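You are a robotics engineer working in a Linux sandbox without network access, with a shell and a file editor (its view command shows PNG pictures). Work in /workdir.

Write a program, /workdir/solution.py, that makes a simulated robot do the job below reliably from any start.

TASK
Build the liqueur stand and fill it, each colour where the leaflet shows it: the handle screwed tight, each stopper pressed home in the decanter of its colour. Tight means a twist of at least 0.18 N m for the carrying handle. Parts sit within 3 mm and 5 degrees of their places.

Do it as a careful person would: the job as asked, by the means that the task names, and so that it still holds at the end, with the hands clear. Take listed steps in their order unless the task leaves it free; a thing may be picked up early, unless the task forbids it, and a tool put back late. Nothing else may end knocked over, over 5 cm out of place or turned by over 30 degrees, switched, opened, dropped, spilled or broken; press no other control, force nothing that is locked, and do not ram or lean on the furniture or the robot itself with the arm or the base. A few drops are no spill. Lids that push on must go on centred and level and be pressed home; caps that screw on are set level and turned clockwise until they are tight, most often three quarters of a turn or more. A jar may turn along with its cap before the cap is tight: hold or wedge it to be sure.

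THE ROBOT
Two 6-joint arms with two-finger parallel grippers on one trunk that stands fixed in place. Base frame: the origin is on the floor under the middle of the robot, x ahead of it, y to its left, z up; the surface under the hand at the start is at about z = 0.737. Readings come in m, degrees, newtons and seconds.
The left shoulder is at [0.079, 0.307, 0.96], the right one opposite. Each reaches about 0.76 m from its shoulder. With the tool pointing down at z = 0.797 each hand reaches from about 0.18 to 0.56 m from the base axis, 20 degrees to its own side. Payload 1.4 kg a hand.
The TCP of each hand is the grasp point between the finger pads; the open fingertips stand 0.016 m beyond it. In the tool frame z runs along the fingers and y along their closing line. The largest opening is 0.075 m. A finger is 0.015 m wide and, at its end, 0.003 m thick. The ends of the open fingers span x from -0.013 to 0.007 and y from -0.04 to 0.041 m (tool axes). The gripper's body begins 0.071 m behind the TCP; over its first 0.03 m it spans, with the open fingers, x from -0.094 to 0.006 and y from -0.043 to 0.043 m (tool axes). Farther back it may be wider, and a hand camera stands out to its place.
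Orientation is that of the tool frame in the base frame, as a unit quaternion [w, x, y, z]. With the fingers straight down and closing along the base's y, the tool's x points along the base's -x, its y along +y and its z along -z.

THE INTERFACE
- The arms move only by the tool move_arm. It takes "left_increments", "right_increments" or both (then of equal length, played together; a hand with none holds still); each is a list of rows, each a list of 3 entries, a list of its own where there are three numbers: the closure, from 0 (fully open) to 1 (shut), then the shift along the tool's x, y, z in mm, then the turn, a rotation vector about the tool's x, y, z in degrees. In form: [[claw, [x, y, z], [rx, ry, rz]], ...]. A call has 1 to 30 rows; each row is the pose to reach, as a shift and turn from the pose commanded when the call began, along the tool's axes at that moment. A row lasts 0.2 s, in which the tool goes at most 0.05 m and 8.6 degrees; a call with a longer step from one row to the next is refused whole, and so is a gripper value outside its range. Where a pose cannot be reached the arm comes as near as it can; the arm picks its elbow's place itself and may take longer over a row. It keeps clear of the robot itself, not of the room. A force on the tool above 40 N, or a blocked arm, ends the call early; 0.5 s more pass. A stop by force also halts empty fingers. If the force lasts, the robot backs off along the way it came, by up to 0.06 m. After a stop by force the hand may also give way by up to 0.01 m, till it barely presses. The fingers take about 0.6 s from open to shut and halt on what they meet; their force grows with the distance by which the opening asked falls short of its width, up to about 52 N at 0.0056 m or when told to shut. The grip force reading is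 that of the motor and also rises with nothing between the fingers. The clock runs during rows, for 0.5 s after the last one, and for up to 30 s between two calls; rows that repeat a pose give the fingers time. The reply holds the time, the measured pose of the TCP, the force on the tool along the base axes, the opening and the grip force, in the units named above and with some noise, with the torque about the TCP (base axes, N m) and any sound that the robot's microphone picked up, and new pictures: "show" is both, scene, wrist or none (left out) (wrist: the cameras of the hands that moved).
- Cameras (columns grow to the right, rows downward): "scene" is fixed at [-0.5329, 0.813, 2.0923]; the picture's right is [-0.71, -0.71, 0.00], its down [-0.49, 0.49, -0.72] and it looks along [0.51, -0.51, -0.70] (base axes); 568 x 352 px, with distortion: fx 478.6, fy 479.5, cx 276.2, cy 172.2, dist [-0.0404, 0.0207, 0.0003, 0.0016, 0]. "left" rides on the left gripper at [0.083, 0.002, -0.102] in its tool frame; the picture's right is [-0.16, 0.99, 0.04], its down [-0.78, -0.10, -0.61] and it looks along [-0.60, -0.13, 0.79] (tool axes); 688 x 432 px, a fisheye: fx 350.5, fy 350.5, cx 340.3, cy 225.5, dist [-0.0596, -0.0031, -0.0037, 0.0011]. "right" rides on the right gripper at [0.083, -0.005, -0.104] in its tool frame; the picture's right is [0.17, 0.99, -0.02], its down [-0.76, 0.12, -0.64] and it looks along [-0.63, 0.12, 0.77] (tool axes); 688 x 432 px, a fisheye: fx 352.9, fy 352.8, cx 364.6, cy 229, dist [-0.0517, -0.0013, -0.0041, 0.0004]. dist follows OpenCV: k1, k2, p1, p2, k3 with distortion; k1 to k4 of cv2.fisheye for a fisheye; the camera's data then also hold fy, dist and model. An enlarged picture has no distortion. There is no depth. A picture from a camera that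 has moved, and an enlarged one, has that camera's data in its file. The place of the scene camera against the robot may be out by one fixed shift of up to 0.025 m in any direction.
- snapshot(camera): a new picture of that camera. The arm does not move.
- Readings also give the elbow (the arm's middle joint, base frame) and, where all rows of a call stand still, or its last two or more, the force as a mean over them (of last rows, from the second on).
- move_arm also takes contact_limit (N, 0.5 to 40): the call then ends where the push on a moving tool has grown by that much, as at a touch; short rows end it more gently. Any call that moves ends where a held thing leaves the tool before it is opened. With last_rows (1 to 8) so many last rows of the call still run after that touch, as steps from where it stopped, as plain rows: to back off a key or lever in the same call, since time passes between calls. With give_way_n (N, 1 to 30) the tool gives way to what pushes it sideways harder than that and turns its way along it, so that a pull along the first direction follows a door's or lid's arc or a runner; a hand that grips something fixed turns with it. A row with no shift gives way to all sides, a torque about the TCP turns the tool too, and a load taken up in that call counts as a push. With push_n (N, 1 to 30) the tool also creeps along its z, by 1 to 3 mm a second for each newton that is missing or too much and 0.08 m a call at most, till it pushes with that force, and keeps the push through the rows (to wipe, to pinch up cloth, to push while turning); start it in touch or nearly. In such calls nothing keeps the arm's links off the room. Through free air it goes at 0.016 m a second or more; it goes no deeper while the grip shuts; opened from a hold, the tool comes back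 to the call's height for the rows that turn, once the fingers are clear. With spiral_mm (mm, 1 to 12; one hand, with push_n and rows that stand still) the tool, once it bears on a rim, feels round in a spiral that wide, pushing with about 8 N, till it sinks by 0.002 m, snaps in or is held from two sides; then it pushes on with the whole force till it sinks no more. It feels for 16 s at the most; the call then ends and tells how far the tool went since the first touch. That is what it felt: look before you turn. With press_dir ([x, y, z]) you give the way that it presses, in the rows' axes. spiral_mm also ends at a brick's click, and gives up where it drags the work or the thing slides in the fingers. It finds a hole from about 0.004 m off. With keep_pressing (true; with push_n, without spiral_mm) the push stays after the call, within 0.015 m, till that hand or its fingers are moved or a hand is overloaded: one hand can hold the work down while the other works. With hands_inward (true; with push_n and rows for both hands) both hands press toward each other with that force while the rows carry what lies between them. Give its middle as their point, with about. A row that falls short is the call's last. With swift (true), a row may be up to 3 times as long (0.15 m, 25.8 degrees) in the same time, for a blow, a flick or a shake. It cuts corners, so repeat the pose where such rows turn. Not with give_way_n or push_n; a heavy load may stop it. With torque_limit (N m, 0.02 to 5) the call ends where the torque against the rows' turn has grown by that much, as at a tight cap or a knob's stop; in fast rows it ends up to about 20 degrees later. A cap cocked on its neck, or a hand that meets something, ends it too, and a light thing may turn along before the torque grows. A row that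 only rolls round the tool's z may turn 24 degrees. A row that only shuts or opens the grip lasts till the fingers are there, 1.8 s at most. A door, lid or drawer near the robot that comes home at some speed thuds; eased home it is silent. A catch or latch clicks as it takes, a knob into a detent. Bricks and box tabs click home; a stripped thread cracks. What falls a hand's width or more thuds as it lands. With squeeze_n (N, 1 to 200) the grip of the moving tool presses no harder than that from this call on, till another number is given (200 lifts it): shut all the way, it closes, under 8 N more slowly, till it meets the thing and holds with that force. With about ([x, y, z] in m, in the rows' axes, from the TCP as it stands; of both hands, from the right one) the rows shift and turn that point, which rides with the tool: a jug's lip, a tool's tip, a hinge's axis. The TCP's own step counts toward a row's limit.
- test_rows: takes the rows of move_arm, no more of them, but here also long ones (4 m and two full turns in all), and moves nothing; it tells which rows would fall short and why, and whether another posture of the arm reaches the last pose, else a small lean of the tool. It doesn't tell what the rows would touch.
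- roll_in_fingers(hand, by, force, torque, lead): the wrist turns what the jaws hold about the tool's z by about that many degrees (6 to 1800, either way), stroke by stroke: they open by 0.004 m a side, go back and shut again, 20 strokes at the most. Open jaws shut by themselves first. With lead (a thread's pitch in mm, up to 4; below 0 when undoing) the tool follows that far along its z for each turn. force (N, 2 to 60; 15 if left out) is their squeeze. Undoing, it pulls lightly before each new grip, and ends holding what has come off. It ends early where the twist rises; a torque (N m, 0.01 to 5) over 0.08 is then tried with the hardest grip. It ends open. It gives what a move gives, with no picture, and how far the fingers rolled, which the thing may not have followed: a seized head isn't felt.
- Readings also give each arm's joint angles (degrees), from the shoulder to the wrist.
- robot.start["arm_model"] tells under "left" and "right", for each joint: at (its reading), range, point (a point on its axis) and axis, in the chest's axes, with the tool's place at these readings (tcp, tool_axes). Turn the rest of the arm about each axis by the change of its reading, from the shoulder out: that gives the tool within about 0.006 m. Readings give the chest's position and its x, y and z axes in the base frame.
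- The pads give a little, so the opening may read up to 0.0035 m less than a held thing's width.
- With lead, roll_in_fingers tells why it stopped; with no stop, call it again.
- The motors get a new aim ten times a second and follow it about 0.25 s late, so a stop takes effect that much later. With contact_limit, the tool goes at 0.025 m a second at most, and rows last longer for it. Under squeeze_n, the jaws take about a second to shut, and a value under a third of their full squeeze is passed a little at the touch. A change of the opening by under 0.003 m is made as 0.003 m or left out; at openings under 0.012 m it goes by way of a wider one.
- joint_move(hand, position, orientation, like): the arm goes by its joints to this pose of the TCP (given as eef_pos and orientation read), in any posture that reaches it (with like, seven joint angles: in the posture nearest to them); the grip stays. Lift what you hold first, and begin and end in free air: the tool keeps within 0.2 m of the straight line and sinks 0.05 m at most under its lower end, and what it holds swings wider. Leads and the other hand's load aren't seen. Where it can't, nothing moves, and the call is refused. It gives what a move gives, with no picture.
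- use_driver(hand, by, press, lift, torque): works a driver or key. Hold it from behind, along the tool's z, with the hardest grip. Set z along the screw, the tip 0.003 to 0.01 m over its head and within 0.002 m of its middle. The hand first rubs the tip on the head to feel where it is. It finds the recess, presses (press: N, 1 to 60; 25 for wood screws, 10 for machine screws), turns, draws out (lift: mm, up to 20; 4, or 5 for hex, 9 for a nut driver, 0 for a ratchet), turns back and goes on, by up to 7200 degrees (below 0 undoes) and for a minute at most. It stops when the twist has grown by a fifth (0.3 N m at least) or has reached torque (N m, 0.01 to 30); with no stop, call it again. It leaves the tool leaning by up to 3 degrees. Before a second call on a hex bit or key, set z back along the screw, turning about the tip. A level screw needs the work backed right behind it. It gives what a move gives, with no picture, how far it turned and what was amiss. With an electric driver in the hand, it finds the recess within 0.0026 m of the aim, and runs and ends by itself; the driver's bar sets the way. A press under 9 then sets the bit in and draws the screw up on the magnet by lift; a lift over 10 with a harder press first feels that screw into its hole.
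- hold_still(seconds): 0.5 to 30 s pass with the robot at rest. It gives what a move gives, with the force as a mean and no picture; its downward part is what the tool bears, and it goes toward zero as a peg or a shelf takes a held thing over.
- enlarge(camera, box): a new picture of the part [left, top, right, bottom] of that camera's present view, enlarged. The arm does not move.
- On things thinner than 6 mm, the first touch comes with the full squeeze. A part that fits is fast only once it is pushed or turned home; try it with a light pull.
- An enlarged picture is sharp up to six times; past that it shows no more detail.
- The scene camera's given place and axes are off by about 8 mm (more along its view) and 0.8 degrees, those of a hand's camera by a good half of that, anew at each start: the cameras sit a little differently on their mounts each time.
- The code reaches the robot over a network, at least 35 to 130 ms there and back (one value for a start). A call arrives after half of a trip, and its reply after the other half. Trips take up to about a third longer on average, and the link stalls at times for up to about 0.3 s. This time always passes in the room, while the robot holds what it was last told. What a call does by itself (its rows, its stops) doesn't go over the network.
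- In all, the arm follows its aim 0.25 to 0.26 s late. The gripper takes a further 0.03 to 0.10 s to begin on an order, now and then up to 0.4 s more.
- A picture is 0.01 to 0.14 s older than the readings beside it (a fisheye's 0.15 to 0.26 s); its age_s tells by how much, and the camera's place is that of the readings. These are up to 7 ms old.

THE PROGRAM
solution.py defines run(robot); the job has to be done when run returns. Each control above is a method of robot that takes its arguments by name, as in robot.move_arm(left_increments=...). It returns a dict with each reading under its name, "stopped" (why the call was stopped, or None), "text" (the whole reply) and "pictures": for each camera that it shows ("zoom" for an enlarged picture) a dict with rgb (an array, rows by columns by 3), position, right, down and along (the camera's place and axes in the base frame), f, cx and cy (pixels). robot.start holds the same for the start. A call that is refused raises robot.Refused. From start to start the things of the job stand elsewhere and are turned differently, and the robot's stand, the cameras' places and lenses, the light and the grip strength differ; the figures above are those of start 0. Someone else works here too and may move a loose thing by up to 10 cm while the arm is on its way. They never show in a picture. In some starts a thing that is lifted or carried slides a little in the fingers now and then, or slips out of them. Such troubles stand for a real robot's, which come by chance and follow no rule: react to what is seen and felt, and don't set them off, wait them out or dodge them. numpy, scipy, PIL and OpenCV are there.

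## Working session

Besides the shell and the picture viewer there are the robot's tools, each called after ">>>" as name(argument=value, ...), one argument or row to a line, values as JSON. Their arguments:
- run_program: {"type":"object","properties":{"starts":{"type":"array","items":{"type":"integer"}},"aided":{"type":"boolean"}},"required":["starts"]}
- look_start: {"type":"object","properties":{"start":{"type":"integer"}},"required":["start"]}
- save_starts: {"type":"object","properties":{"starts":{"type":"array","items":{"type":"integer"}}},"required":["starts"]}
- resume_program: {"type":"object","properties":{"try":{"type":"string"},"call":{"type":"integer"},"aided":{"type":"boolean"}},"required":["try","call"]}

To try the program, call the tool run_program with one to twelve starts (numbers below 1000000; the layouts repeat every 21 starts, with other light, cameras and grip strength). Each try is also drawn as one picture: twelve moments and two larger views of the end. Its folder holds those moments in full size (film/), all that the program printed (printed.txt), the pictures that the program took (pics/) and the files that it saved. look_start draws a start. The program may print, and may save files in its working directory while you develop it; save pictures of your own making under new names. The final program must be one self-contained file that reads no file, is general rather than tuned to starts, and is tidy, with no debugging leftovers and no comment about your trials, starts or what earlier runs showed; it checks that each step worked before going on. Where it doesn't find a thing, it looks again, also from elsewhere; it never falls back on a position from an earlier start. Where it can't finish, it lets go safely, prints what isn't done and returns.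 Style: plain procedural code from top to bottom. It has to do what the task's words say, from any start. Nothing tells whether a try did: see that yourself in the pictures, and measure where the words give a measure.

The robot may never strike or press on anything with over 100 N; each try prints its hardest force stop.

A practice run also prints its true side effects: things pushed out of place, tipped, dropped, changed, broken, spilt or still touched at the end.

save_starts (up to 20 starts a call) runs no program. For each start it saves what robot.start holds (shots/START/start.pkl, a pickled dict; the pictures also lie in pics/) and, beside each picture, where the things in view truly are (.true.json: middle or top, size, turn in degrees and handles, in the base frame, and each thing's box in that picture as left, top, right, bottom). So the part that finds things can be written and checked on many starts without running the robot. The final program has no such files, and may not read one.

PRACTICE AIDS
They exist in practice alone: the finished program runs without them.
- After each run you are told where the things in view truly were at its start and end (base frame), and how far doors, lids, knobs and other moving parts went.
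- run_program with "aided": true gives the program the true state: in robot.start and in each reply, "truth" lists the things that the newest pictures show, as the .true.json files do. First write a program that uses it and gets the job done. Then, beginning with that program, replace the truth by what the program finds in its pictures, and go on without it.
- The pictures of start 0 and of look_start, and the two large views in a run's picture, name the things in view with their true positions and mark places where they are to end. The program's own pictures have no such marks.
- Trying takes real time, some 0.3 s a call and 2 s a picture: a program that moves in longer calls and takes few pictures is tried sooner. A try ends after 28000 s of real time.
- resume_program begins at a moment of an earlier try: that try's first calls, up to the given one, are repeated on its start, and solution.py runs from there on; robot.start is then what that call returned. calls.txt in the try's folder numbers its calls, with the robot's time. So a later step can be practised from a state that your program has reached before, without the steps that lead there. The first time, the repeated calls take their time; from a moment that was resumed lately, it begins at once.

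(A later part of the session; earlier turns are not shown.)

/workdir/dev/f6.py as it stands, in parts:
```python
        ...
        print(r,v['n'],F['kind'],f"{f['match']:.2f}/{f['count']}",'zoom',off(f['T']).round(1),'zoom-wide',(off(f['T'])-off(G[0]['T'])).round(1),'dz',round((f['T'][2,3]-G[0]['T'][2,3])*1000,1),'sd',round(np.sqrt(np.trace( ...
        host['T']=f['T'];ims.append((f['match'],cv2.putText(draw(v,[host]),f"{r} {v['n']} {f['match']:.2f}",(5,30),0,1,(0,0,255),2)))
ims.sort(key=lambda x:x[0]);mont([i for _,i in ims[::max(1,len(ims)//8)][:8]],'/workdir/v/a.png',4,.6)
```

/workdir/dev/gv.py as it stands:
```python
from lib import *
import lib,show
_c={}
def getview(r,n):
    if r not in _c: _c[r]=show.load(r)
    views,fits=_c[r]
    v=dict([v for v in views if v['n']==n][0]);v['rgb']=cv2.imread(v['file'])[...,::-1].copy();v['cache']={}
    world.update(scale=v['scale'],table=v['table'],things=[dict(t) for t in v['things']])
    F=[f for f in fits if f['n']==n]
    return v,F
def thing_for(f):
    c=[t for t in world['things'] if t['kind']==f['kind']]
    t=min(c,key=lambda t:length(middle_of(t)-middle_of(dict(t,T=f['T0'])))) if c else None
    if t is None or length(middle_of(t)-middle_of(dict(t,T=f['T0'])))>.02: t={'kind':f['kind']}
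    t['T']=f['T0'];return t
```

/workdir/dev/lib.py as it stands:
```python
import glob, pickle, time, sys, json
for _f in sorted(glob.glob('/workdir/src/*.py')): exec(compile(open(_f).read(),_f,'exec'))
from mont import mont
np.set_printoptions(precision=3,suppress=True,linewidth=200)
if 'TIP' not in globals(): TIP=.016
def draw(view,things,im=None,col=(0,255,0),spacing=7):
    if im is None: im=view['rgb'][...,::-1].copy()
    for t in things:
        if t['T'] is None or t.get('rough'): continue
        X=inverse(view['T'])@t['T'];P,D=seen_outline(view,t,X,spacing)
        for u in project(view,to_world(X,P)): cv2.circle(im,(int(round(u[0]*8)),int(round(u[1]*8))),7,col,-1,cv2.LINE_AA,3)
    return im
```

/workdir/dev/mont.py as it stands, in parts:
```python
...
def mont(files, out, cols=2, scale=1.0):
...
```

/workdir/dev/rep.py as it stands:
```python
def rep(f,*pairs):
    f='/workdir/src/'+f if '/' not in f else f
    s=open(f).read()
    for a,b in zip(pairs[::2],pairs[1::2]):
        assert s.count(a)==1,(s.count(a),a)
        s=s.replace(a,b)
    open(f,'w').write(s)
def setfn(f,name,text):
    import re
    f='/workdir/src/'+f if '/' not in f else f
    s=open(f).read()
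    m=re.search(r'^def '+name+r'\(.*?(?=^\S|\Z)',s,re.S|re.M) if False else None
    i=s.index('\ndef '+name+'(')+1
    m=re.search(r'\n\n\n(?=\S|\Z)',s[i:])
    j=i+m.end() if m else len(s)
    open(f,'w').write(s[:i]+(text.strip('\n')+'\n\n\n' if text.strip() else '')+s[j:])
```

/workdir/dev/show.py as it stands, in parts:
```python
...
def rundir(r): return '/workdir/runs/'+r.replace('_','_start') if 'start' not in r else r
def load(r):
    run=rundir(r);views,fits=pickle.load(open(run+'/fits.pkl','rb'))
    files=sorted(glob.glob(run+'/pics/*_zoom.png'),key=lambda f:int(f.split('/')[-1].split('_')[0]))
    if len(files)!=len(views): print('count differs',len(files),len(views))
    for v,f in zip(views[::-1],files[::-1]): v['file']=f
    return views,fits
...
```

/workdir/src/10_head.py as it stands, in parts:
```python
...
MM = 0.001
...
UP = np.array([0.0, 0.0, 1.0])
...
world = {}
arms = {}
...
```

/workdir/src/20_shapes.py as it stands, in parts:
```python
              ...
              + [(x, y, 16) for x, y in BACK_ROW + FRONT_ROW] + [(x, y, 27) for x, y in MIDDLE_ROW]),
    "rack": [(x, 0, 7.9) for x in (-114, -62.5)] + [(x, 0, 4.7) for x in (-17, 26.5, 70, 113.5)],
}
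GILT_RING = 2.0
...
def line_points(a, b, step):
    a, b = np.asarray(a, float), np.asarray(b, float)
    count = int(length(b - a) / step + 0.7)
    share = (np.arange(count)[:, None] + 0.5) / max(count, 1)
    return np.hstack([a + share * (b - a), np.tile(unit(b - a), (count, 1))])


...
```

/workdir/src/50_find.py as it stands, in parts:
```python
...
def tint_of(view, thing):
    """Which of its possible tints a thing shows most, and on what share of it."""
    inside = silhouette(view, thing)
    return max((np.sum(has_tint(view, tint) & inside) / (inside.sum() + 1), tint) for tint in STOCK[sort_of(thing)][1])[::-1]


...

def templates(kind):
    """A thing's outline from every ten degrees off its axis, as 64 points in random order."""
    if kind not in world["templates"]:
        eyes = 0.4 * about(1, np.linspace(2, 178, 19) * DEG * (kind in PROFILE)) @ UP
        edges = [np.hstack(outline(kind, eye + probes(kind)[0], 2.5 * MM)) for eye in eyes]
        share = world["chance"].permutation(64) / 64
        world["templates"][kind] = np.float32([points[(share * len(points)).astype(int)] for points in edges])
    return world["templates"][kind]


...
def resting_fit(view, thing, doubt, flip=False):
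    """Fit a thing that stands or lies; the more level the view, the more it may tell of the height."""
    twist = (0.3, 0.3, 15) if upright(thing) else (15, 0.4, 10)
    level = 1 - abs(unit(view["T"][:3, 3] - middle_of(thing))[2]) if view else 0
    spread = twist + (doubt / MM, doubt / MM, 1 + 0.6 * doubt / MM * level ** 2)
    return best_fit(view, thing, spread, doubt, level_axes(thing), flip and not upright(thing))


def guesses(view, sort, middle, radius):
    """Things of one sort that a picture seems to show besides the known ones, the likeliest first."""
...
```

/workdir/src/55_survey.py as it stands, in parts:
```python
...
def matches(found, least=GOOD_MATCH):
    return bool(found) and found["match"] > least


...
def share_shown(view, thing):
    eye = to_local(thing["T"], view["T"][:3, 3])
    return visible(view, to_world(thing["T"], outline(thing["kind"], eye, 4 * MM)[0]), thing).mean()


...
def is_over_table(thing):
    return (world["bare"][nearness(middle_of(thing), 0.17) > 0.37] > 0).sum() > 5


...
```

View /workdir/v/a.png

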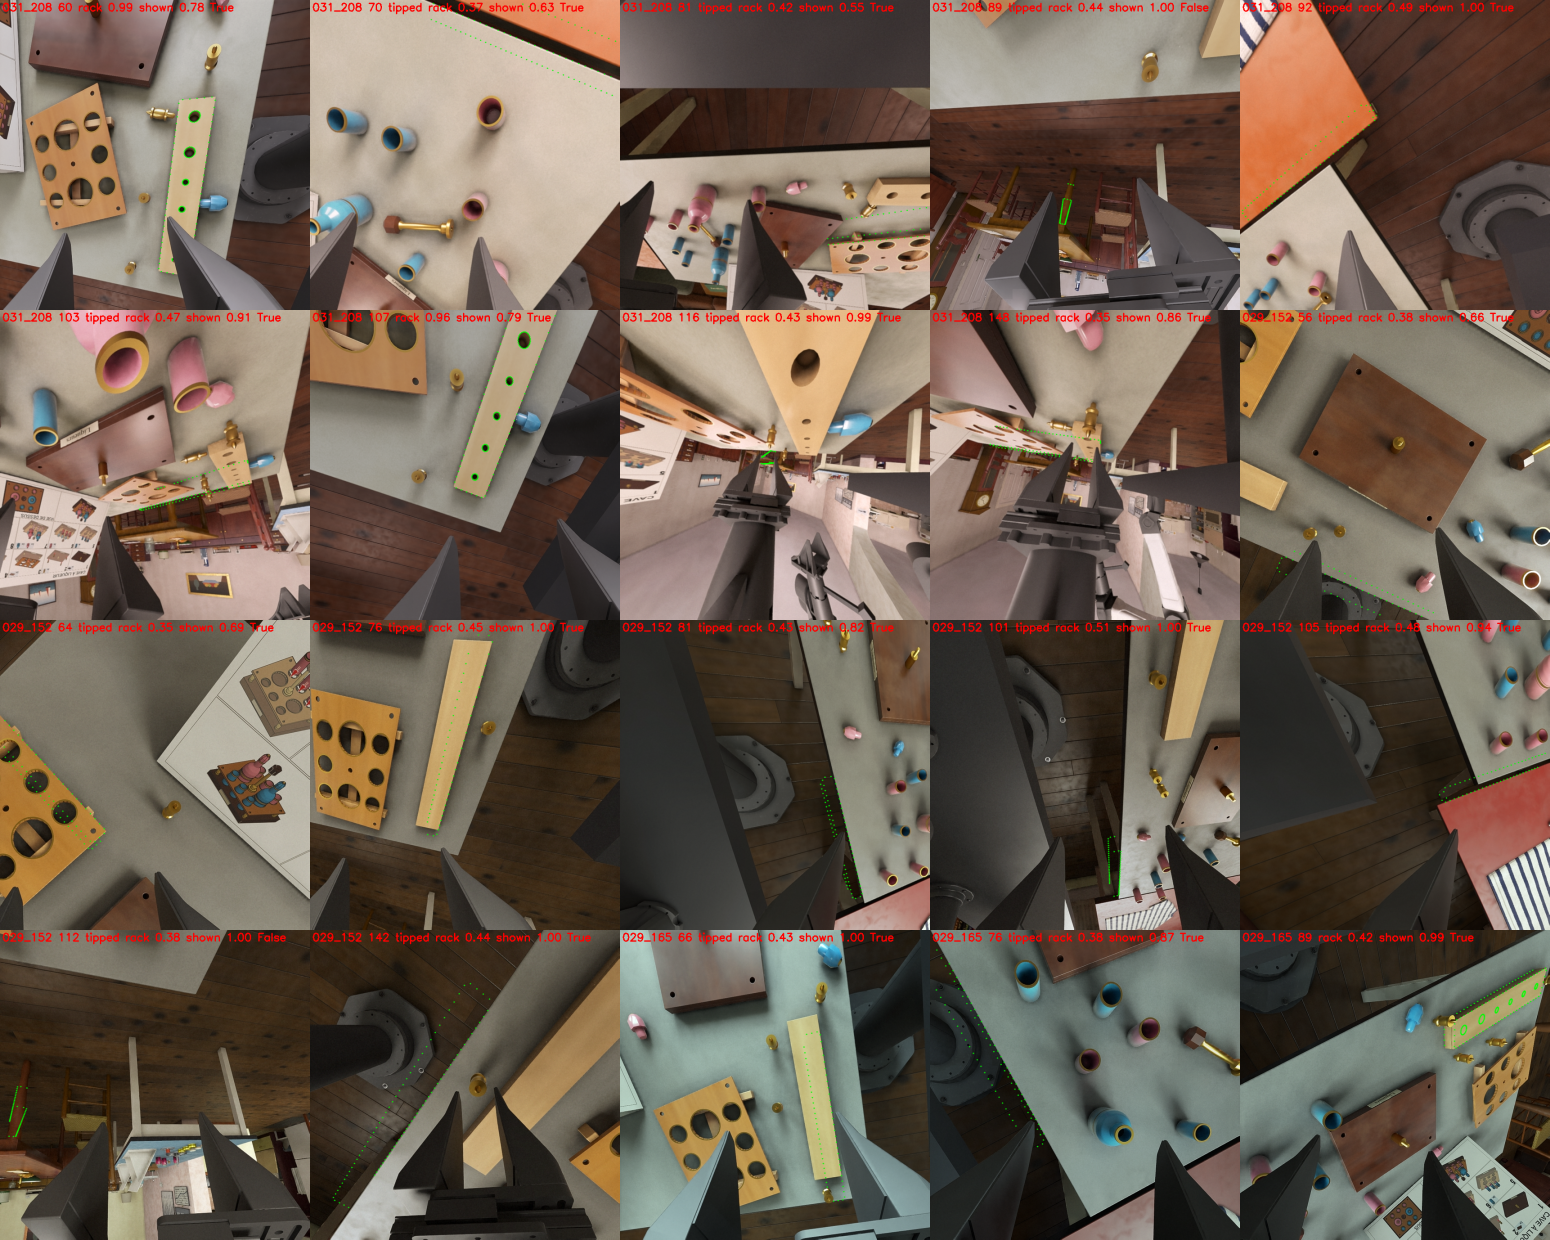

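```bash
cd /workdir/dev; cat > t7.py <<'E'
from gv import *
ims=[]
for r,n in [('029_152',76),('029_165',66),('029_165',89),('031_193',68),('031_193',136)]:
    w,a,_=pickle.load(open(sorted(glob.glob(show.rundir(r)+'/ck_*.pkl'),key=lambda f:int(f.split('_')[-1][:-4]))[0],'rb'));world.update(w);arms.update(a)
    view,F=getview(r,n)
    mid=np.array([.4,.2,world['table']])
    g=guesses(view,'rack',mid,.35)
    im=view['rgb'][...,::-1].copy()
    for (s,t),col in zip(g,[(0,255,0),(255,0,0),(0,0,255),(255,0,255)]):
        f=resting_fit(view,t,3*MM);f2=resting_fit(view,t,15*MM)
        print(r,n,t['kind'],round(s,2),t['T'][:3,3],f and round(f['match'],2),f2 and (round(f2['match'],2),f2['T'][:3,3]),world['scale'])
        draw(view,[t],im,col)
    ims.append(im)
mont(ims,'/workdir/v/a.png',3,.8)
E
python3 t7.py; sed -n 150,230p ../src/20_shapes.py; grep -l rack ../shots/*/pics/*scene.true.json | head -3; python3 - <<'E'
import json,glob
for f in sorted(glob.glob('/workdir/shots/*/pics/*scene.true.json')):
    d=json.load(open(f));d=d if isinstance(d,list) else d.get('things',d)
    print(f.split('/')[3],[(t['name'],t.get('size'),t.get('tilt')) for t in d if 'rack' in t['name'] or 'base' in t['name']])
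E
```

```text
029_152 76 tipped rack 0.4 [0.484 0.529 0.747] 0.13 (np.float64(0.14), array([0.48 , 0.525, 0.747])) 0.9546910030065952
029_152 76 tipped rack 0.37 [0.367 0.355 0.747] 0.44 (np.float64(0.48), array([0.367, 0.346, 0.746])) 0.9546910030065952
029_152 76 rack 0.28 [0.375 0.359 0.747] 0.36 (np.float64(0.36), array([0.377, 0.358, 0.746])) 0.9546910030065952
029_165 66 tipped rack 0.39 [0.307 0.243 0.741] 0.43 (np.float64(0.48), array([0.306, 0.248, 0.741])) 0.9984326141976272
029_165 66 tipped rack 0.37 [0.327 0.273 0.741] 0.46 (np.float64(0.45), array([0.327, 0.273, 0.741])) 0.9984326141976272
029_165 66 rack 0.29 [0.315 0.243 0.741] 0.37 (np.float64(0.37), array([0.316, 0.239, 0.741])) 0.9984326141976272
029_165 89 tipped rack 0.48 [0.671 0.355 0.741] 0.39 (np.float64(0.4), array([0.675, 0.365, 0.739])) 0.9984326141976272
029_165 89 tipped rack 0.48 [0.677 0.353 0.741] 0.39 (np.float64(0.42), array([0.683, 0.353, 0.735])) 0.9984326141976272
029_165 89 rack 0.3 [0.755 0.411 0.741] 0.24 (np.float64(0.24), array([0.753, 0.406, 0.742])) 0.9984326141976272
029_165 89 rack 0.29 [0.741 0.509 0.741] 0.28 (np.float64(0.31), array([0.746, 0.515, 0.734])) 0.9984326141976272
031_193 68 tipped rack 0.46 [0.597 0.328 0.746] 0.37 (np.float64(0.36), array([0.594, 0.331, 0.746])) 0.9751998282528961
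031_193 68 tipped rack 0.44 [0.413 0.319 0.746] 0.44 (np.float64(0.5), array([0.418, 0.32 , 0.744])) 0.9751998282528961
031_193 68 rack 0.3 [0.645 0.354 0.746] 0.27 (np.float64(0.25), array([0.647, 0.356, 0.746])) 0.9751998282528961
031_193 68 rack 0.27 [0.645 0.3   0.746] 0.15 (np.float64(0.14), array([0.651, 0.304, 0.746])) 0.9751998282528961
031_193 136 tipped rack 0.58 [0.3   0.551 0.746] 0.28 (np.float64(0.28), array([0.311, 0.536, 0.749])) 0.9751998282528961
031_193 136 tipped rack 0.54 [0.421 0.302 0.746] 0.79 (np.float64(0.8), array([0.423, 0.297, 0.74 ])) 0.9751998282528961
031_193 136 rack 0.39 [0.326 0.533 0.746] 0.34 (np.float64(0.33), array([0.327, 0.538, 0.745])) 0.9751998282528961
031_193 136 rack 0.38 [0.769 0.203 0.746] 0.32 (np.float64(0.25), array([0.781, 0.207, 0.743])) 0.9751998282528961
    return np.hstack([a + share * (b - a), np.tile(unit(b - a), (count, 1))])


def ring_points(x, y, z, r, step, eight_sided=False):
    count = 8 * max(1, int(2 * np.pi * r / step / 8 + 0.7))
    angle = (np.arange(count) + 0.5) * 2 * np.pi / count
    normal = angle - wrap(angle - np.pi / 8, np.pi / 4) if eight_sided else angle
    reach = r * np.cos(np.pi / 8) / np.cos(angle - normal) if eight_sided else r
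    return np.stack([x + reach * np.cos(angle), y + reach * np.sin(angle), z + 0 * angle,
                     -np.sin(normal), np.cos(normal), 0 * angle], axis=1)


def turned_outline(kind, eye, step):
    profile = sized(PROFILE[kind])
    eight = EIGHT_SIDED.get(kind, ())
    chain = np.vstack([[profile[0, 0], 0], profile, [profile[-1, 0], 0]])
    normals = unit(np.diff(chain, axis=0)) * [1, -1]
    far, bearing = np.hypot(eye[0], eye[1]), np.arctan2(eye[1], eye[0])
    parts = []
    for i, (z, r) in enumerate(profile):
        ring = ring_points(0, 0, z, r, step, i in eight)
        outward = ring[:, 4] * eye[0] - ring[:, 3] * eye[1] - r
        below, above = (nr * outward + nz * (eye[2] - z) > 0 for nr, nz in normals[i:i + 2])
        marked = normals[i] @ normals[i + 1] < 0.72 or i in GILT_BORDERS.get(kind, ()) or i == len(profile) - 1
        parts.append(ring[below | above if marked else below != above])
        nr, nz = normals[i + 1]
        if i + 1 == len(profile) or nr < 0.05:
            continue
        cosine = (r - nz * (eye[2] - z) / nr) / max(far, 1e-9)
        angles = bearing + np.arccos(cosine) * np.array([1, -1]) if abs(cosine) < 1 else np.zeros(0)
        if i in eight and i + 1 in eight:
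            angles = np.arange(8) * np.pi / 4 if nr > 0.99 else angles - wrap(angles, np.pi / 4)
        for angle in angles:
            parts.append(line_points(*[(q * np.cos(angle), q * np.sin(angle), h) for h, q in profile[i:i + 2]], step))
    return parts


def slab_outline(kind, eye, step, pixel):
    a, b, c = sized(SLAB[kind])
    face = c if eye[2] > c / 2 else 0.0
    corners = np.array([[a, b, face], [-a, b, face], [-a, -b, face], [a, -b, face]])
    parts = []
    for p, q in zip(corners, np.roll(corners, -1, axis=0)):
        outward = np.cross(unit(q - p), UP)
        side_width = c * (unit(eye - (p + q) / 2) @ outward)
        # A side that shows only as a sliver puts two edges too close together to tell apart.
        if not 0 < side_width < 5 * pixel:
            parts.append(line_points(p, q, 2 * step))
        if side_width > 0 and kind.endswith("rack"):
            parts.append(line_points(p - UP * face, q - UP * face, 2 * step))
    for x, y, r in HOLES.get(kind, []):
        radii = [r + GILT_RING, r][:1 + (GILT_RING * MM > 5 * pixel)] if r > 10 and face else [r]
        parts += [ring_points(*sized([x, y]), face, radius, step * (1.5 if r > 10 else 0.4)) for radius in sized(radii)]
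    return parts + (turned_outline("post", eye, step * 0.6) if kind == "base" else [])


def finger_outline(step):
    """The outer edges of the fully open fingers."""
    chain = np.array([(-5, -0.4, 13.6), (7, -0.3, 13.4), (7, 2.1, 13.6), (7, 7, -13.5), (7, 14.6, -31)]) * MM + [0, WIDEST / 2, 0]
    return [line_points(a * [1, side, 1], b * [1, side, 1], step) for a, b in zip(chain, chain[1:]) for side in (1, -1)]


def on_plan(spots):
    """Where spots of the stand are drawn, in the leaflet's frame."""
    return to_world(PLAN, np.asarray(spots, float) @ np.eye(2, 3) * PLAN_SCALE)


def leaflet_outline(step):
    plan = on_plan(np.array([(-1, -1), (1, -1), (1, 1), (-1, 1)]) * SLAB["base"][:2])
    return [line_points(a, b, gap) for corners, gap in ((to_world(SHEET, SHEET_CORNERS), 3 * step), (plan, 0.7 * step))
            for a, b in zip(corners, np.roll(corners, 1, axis=0))]


def outline(kind, eye, step, pixel=0.0):
    """Points and directions along the edges that a thing shows to an eye, in its own frame."""
    if kind in ("fingers", "leaflet"):
        return np.hsplit(np.vstack(finger_outline(step / 2) if kind == "fingers" else leaflet_outline(step)), 2)
    edges = np.vstack(turned_outline(kind, eye, step) if kind in PROFILE else slab_outline(kind, eye, step, pixel))
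    return np.hsplit(edges[~hides({"kind": kind}, eye, edges[:, :3], -0.08 * MM)], 2)


0 [('liqueur stand base', [0.243, 0.173, 0.067], 0)]
1 [('liqueur stand base', [0.251, 0.179, 0.069], 0)]
10 [('liqueur stand base', [0.253, 0.18, 0.069], 0)]
1000 [('liqueur stand base', [0.264, 0.188, 0.072], 0)]
11 [('liqueur stand base', [0.244, 0.174, 0.067], 0)]
12 [('liqueur stand base', [0.242, 0.173, 0.067], 0)]
13 [('liqueur stand base', [0.264, 0.188, 0.072], 0)]
14 [('liqueur stand base', [0.258, 0.184, 0.071], 0)]
15 [('liqueur stand base', [0.237, 0.169, 0.065], 0)]
16 [('liqueur stand base', [0.25, 0.178, 0.069], 0)]
17 [('liqueur stand base', [0.229, 0.163, 0.063], 0)]
18 [('liqueur stand base', [0.243, 0.174, 0.067], 0)]
19 [('liqueur stand base', [0.253, 0.18, 0.069], 0)]
2 [('liqueur stand base', [0.256, 0.183, 0.07], 0)]
20 [('liqueur stand base', [0.23, 0.164, 0.063], 0)]
21 [('liqueur stand base', [0.243, 0.173, 0.067], 0)]
22 [('liqueur stand base', [0.251, 0.179, 0.069], 0)]
26 [('liqueur stand base', [0.232, 0.166, 0.064], 0)]
3 [('liqueur stand base', [0.241, 0.172, 0.066], 0)]
35 [('liqueur stand base', [0.258, 0.184, 0.071], 0)]
4 [('liqueur stand base', [0.238, 0.17, 0.065], 0)]
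42 [('liqueur stand base', [0.243, 0.173, 0.067], 0)]
5 [('liqueur stand base', [0.232, 0.166, 0.064], 0)]
54321 [('liqueur stand base', [0.237, 0.169, 0.065], 0)]
6 [('liqueur stand base', [0.245, 0.174, 0.067], 0)]
7 [('liqueur stand base', [0.25, 0.179, 0.069], 0)]
8 [('liqueur stand base', [0.25, 0.178, 0.069], 0)]
9 [('liqueur stand base', [0.239, 0.171, 0.066], 0)]
```

View /workdir/v/a.png

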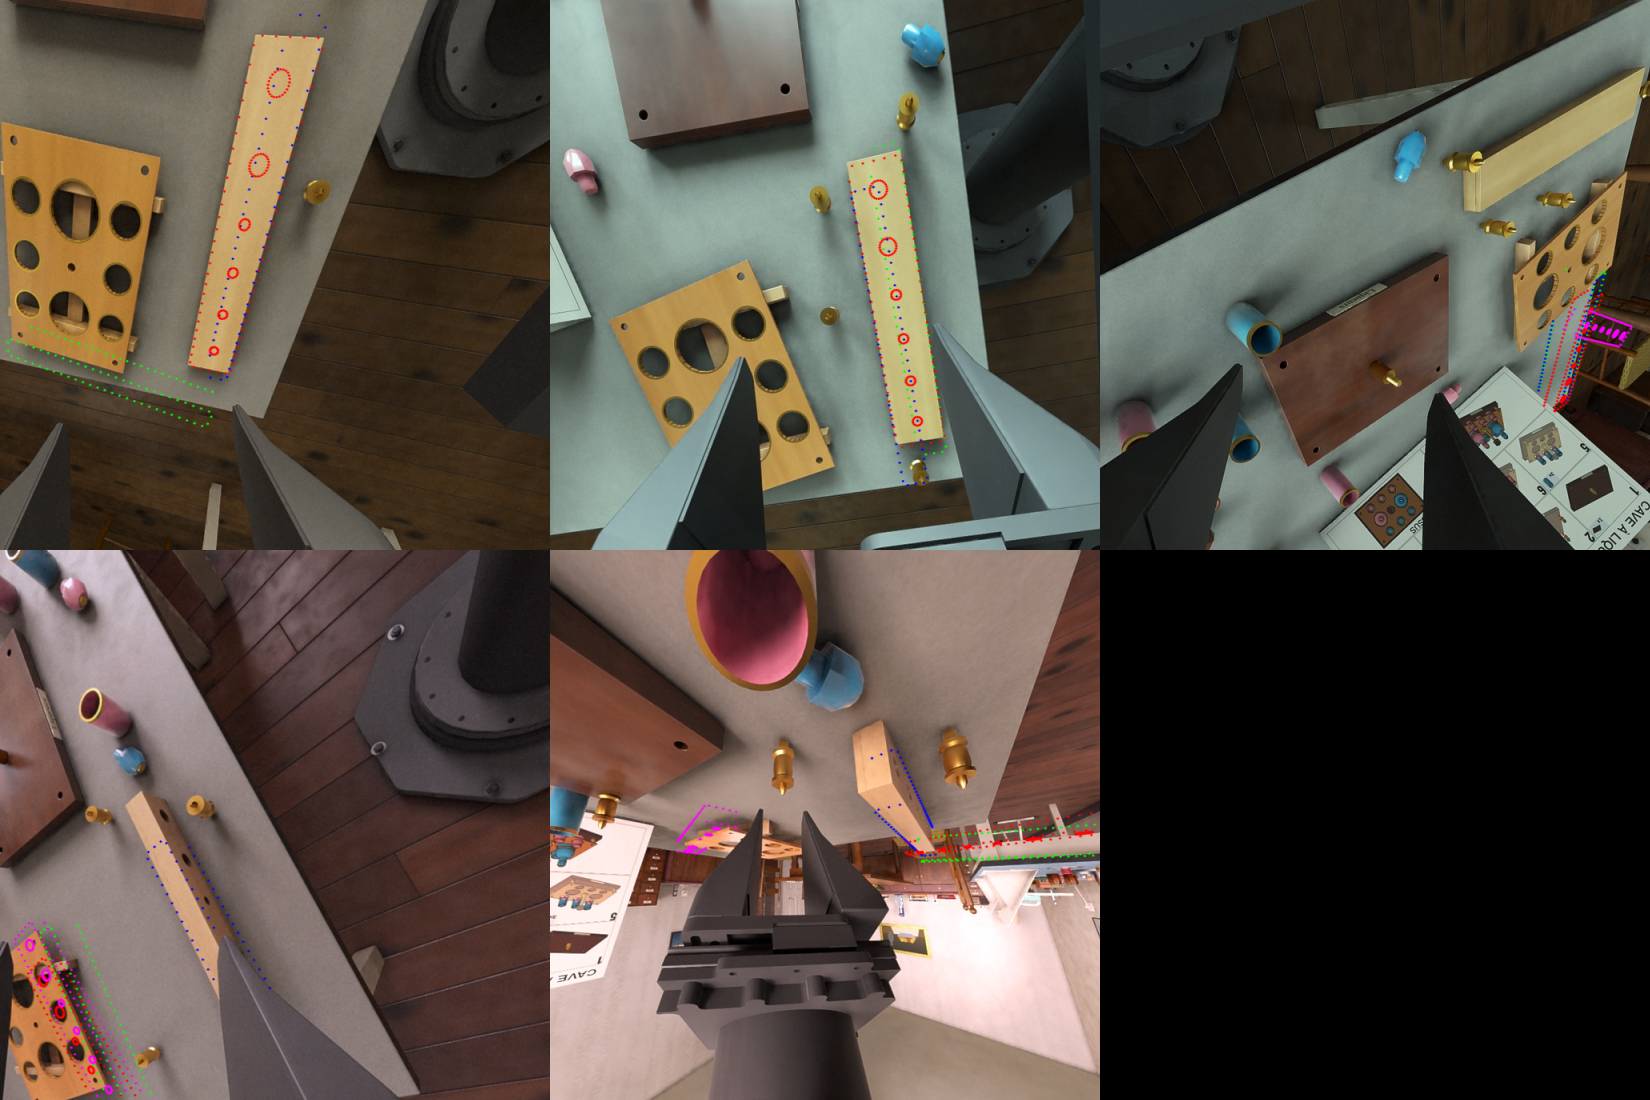

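```bash
cd /workdir/dev; sed -n 15,36p ../src/20_shapes.py; python3 - <<'E'
from rep import *
rep('20_shapes.py','''    "rack": [(x, 0, 7.9) for x in (-114, -62.5)] + [(x, 0, 4.7) for x in (-17, 26.5, 70, 113.5)],\n''','',
'''        # A side that shows only as a sliver puts two edges too close together to tell apart.
        if not 0 < side_width < 5 * pixel:
            parts.append(line_points(p, q, 2 * step))
        if side_width > 0 and kind.endswith("rack"):
            parts.append(line_points(p - UP * face, q - UP * face, 2 * step))
''','''        # Only its short ends tell how far along its length the rack lies, so they get more points.
        gap = 2 * step * (b / 0.09 if kind.endswith("rack") and outward[0] else 1)
        # A side that shows only as a sliver puts two edges too close together to tell apart.
        if not 0 < side_width < 5 * pixel:
            parts.append(line_points(p, q, gap))
        if side_width > 0 and kind.endswith("rack"):
            parts.append(line_points(p - UP * face, q - UP * face, gap))
''')
E
cat > t6.py <<'E'
from gv import *
ims=[]
for r in sys.argv[1:]:
    views,fits=show.load(r)
    w,a,n=pickle.load(open(sorted(glob.glob(show.rundir(r)+'/ck_*.pkl'),key=lambda f:int(f.split('_')[-1][:-4]))[0],'rb'));w['templates']={};world.update(w);arms.update(a)
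    was=[(t['kind'],t['T'][:2,3]) for t in w['things'] if 'rack' in t['kind']];print(r,was);first=True
    for v in views:
        if v['by']=='scan' and v['n']<n:
            view,F=getview(r,v['n']);world['things']=[t for t in world['things'] if 'rack' not in t['kind']]
            d=view['T'][:3,2];mid=view['T'][:3,3]+d*(world['table']-view['T'][2,3])/d[2]
            for s,g in guesses(view,'rack',mid,.35):
                f=resting_fit(view,g,3*MM)
                if matches(f,.55):
                    g['T']=f['T'];sh=share_shown(view,g);ti=tint_of(view,g)[1]
                    if ti>.6 and is_over_table(g):
                        print('   ',v['n'],g['kind'][0],g['T'][:2,3],f"m {f['match']:.2f} sh {sh:.2f} ti {ti:.2f}")
                        if first and sh>.65 and f['match']>.7: first=False;im=draw(view,[g]);cv2.putText(im,f"{r} {v['n']}",(5,24),0,.8,(0,0,255),2);ims.append(im)
mont(ims[:24],'/workdir/v/a.png',6,.38)
E
OMP_NUM_THREADS=1 python3 t6.py $(cd ../runs; ls -d 029_* 030_* 031_* | sed s/start//) 2>&1 | cut -c1-100
```

```text
    "rest": [(0, 106), (22.5, 106)],
}
EIGHT_SIDED = {"stopper": (3, 4, 5), "handle": (8, 9, 10, 11)}
GILT_BORDERS = {"glass": (2,), "decanter": (2, 3)}

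# Slabs: half length, half width, thickness; and their holes: x, y, radius.
SLAB = {"base": (121.8, 86.8, 22.3), "plate": (115, 81, 5), "rack": (139, 25, 24), "tipped rack": (139, 12, 50)}
CORNERS = [(x, y) for x in (-103, 103) for y in (-68, 68)]
BACK_ROW = [(-58, 56), (0, 56), (58, 56)]
FRONT_ROW = [(-58, -56), (0, -56), (58, -56)]
MIDDLE_ROW = [(-55, 0), (55, 0)]
HOLES = {
    "base": [(x, y, 4.35) for x, y in CORNERS],
    "plate": ([(x, y, 4.0) for x, y in CORNERS] + [(0, 0, 4.8)]
              + [(x, y, 16) for x, y in BACK_ROW + FRONT_ROW] + [(x, y, 27) for x, y in MIDDLE_ROW]),
    "rack": [(x, 0, 7.9) for x in (-114, -62.5)] + [(x, 0, 4.7) for x in (-17, 26.5, 70, 113.5)],
}
GILT_RING = 2.0

# The leaflet leans back from its lower edge. On it, in metres: its corners, and the plan of the stand.
SHEET = pose(axes=about(0, 60 * DEG))
SHEET_CORNERS = np.array([(-0.215, 0.003, 0), (0.215, 0.003, 0), (0.215, 0.313, 0), (-0.215, 0.313, 0)])
029_152 []
    64 r [0.599 0.433] m 0.71 sh 0.66 ti 0.92
    64 r [0.599 0.433] m 0.71 sh 0.66 ti 0.92
    76 r [0.377 0.358] m 0.98 sh 1.00 ti 0.99
    76 r [0.377 0.358] m 0.98 sh 1.00 ti 0.99
    81 r [ 0.296 -0.299] m 0.61 sh 0.79 ti 0.72
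    92 t [0.389 0.364] m 0.78 sh 0.41 ti 0.99
    92 r [0.377 0.359] m 0.98 sh 0.39 ti 0.99
    101 r [0.378 0.357] m 0.86 sh 0.52 ti 0.97
029_153 [('rack', array([0.402, 0.254]))]
    66 r [0.404 0.253] m 0.59 sh 0.79 ti 0.96
    66 r [0.404 0.253] m 0.59 sh 0.79 ti 0.96
    87 t [0.526 0.279] m 0.62 sh 0.64 ti 0.73
    94 r [0.404 0.262] m 0.69 sh 0.68 ti 0.71
029_156 [('rack', array([0.428, 0.244]))]
    64 r [0.428 0.244] m 0.73 sh 1.00 ti 0.96
    64 r [0.43  0.243] m 0.64 sh 1.00 ti 0.94
    96 r [0.427 0.249] m 0.63 sh 0.70 ti 0.86
    96 r [0.427 0.245] m 0.93 sh 0.69 ti 0.87
    102 r [ 0.288 -0.464] m 0.57 sh 0.73 ti 0.87
    104 r [0.298 0.155] m 0.64 sh 0.48 ti 0.64
    109 r [0.429 0.246] m 0.85 sh 0.82 ti 0.97
    109 r [0.429 0.246] m 0.87 sh 0.82 ti 0.97
029_159 [('rack', array([0.42 , 0.328]))]
    67 r [0.421 0.327] m 0.87 sh 0.59 ti 0.88
    75 r [0.421 0.327] m 0.94 sh 1.00 ti 0.96
    75 r [0.421 0.327] m 0.94 sh 1.00 ti 0.96
029_162 [('tipped rack', array([0.422, 0.203]))]
    64 t [0.421 0.203] m 0.67 sh 1.00 ti 0.90
    64 t [0.421 0.203] m 0.67 sh 1.00 ti 0.90
029_165 []
    66 r [0.316 0.239] m 0.98 sh 1.00 ti 0.99
    66 r [0.316 0.239] m 0.98 sh 1.00 ti 0.98
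    89 r [0.316 0.244] m 0.89 sh 0.95 ti 0.97
    112 r [0.316 0.239] m 0.92 sh 1.00 ti 0.80
    120 r [0.315 0.24 ] m 0.95 sh 1.00 ti 0.99
    120 r [0.315 0.24 ] m 0.95 sh 1.00 ti 0.99
029_167 [('rack', array([0.372, 0.25 ]))]
    69 r [0.372 0.249] m 0.94 sh 1.00 ti 0.95
    69 r [0.372 0.249] m 0.94 sh 1.00 ti 0.95
    79 r [ 0.505 -0.599] m 0.81 sh 0.58 ti 0.68
    79 r [ 0.492 -0.6  ] m 0.84 sh 0.54 ti 0.68
029_184 [('rack', array([0.406, 0.206]))]
    92 r [0.408 0.179] m 0.55 sh 0.72 ti 0.89
    107 r [0.405 0.198] m 0.65 sh 0.95 ti 0.90
    107 r [0.405 0.198] m 0.64 sh 0.95 ti 0.90
030_170 [('rack', array([0.392, 0.058]))]
    64 r [0.391 0.058] m 0.88 sh 1.00 ti 0.98
    64 r [0.391 0.058] m 0.87 sh 1.00 ti 0.98
    79 r [0.389 0.059] m 0.88 sh 0.89 ti 0.93
    79 r [0.389 0.059] m 0.85 sh 0.89 ti 0.93
030_172 [('tipped rack', array([0.42 , 0.265]))]
    70 t [0.422 0.265] m 0.63 sh 0.59 ti 0.93
    84 r [ 0.333 -0.113] m 0.71 sh 0.52 ti 0.91
030_178 [('rack', array([0.449, 0.176]))]
    66 r [0.449 0.176] m 0.97 sh 1.00 ti 0.99
    66 r [0.45  0.176] m 0.97 sh 1.00 ti 0.99
    76 t [ 0.335 -0.475] m 0.67 sh 0.99 ti 0.86
    76 t [ 0.335 -0.475] m 0.67 sh 0.99 ti 0.86
030_182 [('rack', array([0.46 , 0.128]))]
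    63 r [0.46  0.128] m 0.78 sh 0.94 ti 0.95
    63 r [0.46  0.128] m 0.77 sh 0.94 ti 0.95
030_183 [('tipped rack', array([0.421, 0.203]))]
    64 t [0.422 0.203] m 0.69 sh 1.00 ti 0.89
    64 t [0.422 0.203] m 0.69 sh 1.00 ti 0.89
    76 r [ 0.322 -0.463] m 0.67 sh 1.00 ti 0.92
    76 r [ 0.322 -0.463] m 0.67 sh 1.00 ti 0.92
    76 t [ 0.334 -0.439] m 0.65 sh 1.00 ti 0.93
    85 t [0.418 0.169] m 0.61 sh 0.49 ti 0.78
030_185 [('rack', array([0.512, 0.316]))]
    49 r [0.512 0.305] m 0.70 sh 0.67 ti 0.90
    49 r [0.512 0.306] m 0.70 sh 0.67 ti 0.90
    79 r [0.512 0.316] m 0.80 sh 0.98 ti 0.69
    79 r [0.512 0.316] m 0.78 sh 0.98 ti 0.69
030_187 [('rack', array([0.334, 0.181]))]
    60 r [0.334 0.18 ] m 0.96 sh 0.87 ti 0.87
    60 r [0.334 0.18 ] m 0.96 sh 0.87 ti 0.87
030_205 [('rack', array([0.407, 0.204]))]
    55 r [0.41  0.188] m 0.64 sh 0.56 ti 0.85
    72 r [0.407 0.205] m 0.96 sh 0.60 ti 0.98
    93 r [0.406 0.217] m 0.59 sh 0.51 ti 0.85
    116 r [0.407 0.211] m 0.71 sh 0.99 ti 0.85
    116 r [0.407 0.211] m 0.70 sh 0.99 ti 0.85
031_174 [('rack', array([0.403, 0.255]))]
    65 r [0.404 0.254] m 0.96 sh 0.78 ti 0.96
    65 r [0.404 0.254] m 0.95 sh 0.78 ti 0.96
    106 r [0.588 0.477] m 0.55 sh 0.94 ti 0.86
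    113 r [0.403 0.262] m 0.74 sh 0.99 ti 0.73
    113 r [0.404 0.325] m 0.72 sh 0.63 ti 0.74
031_193 []
031_199 [('rack', array([0.448, 0.175]))]
    70 r [0.448 0.175] m 0.86 sh 1.00 ti 0.96
    70 r [0.448 0.175] m 0.88 sh 1.00 ti 0.96
031_203 [('rack', array([0.457, 0.125]))]
    103 r [0.454 0.102] m 0.77 sh 0.87 ti 0.88
    103 t [0.464 0.069] m 0.67 sh 0.84 ti 0.90
    103 r [0.453 0.084] m 0.66 sh 0.87 ti 0.88
    103 t [0.464 0.07 ] m 0.67 sh 0.84 ti 0.90
031_204 [('tipped rack', array([0.418, 0.216]))]
    60 t [0.421 0.202] m 0.91 sh 1.00 ti 0.96
    60 t [0.421 0.202] m 0.92 sh 1.00 ti 0.96
    91 t [0.42  0.205] m 0.57 sh 0.81 ti 0.79
    91 t [0.421 0.206] m 0.59 sh 0.81 ti 0.79
    108 t [0.42  0.159] m 0.67 sh 0.68 ti 0.84
    108 t [0.419 0.204] m 0.69 sh 0.73 ti 0.99
    133 t [0.421 0.204] m 0.69 sh 1.00 ti 0.86
    133 t [0.421 0.204] m 0.69 sh 1.00 ti 0.86
031_206 [('rack', array([0.513, 0.315]))]
    51 r [0.512 0.306] m 0.71 sh 0.73 ti 0.94
    51 r [0.512 0.306] m 0.71 sh 0.73 ti 0.93
    69 r [0.513 0.315] m 0.98 sh 0.86 ti 0.98
    69 r [0.513 0.315] m 0.98 sh 0.86 ti 0.98
    75 r [0.513 0.313] m 0.69 sh 0.60 ti 0.93
    75 r [0.513 0.313] m 0.69 sh 0.60 ti 0.93
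031_208 []
    107 t [0.348 0.179] m 0.65 sh 0.69 ti 0.62
031_226 [('rack', array([0.408, 0.205]))]
    70 r [0.408 0.204] m 0.68 sh 1.00 ti 0.97
    70 r [0.408 0.204] m 0.68 sh 1.00 ti 0.97
    78 t [ 0.377 -0.432] m 0.60 sh 1.00 ti 0.90
```

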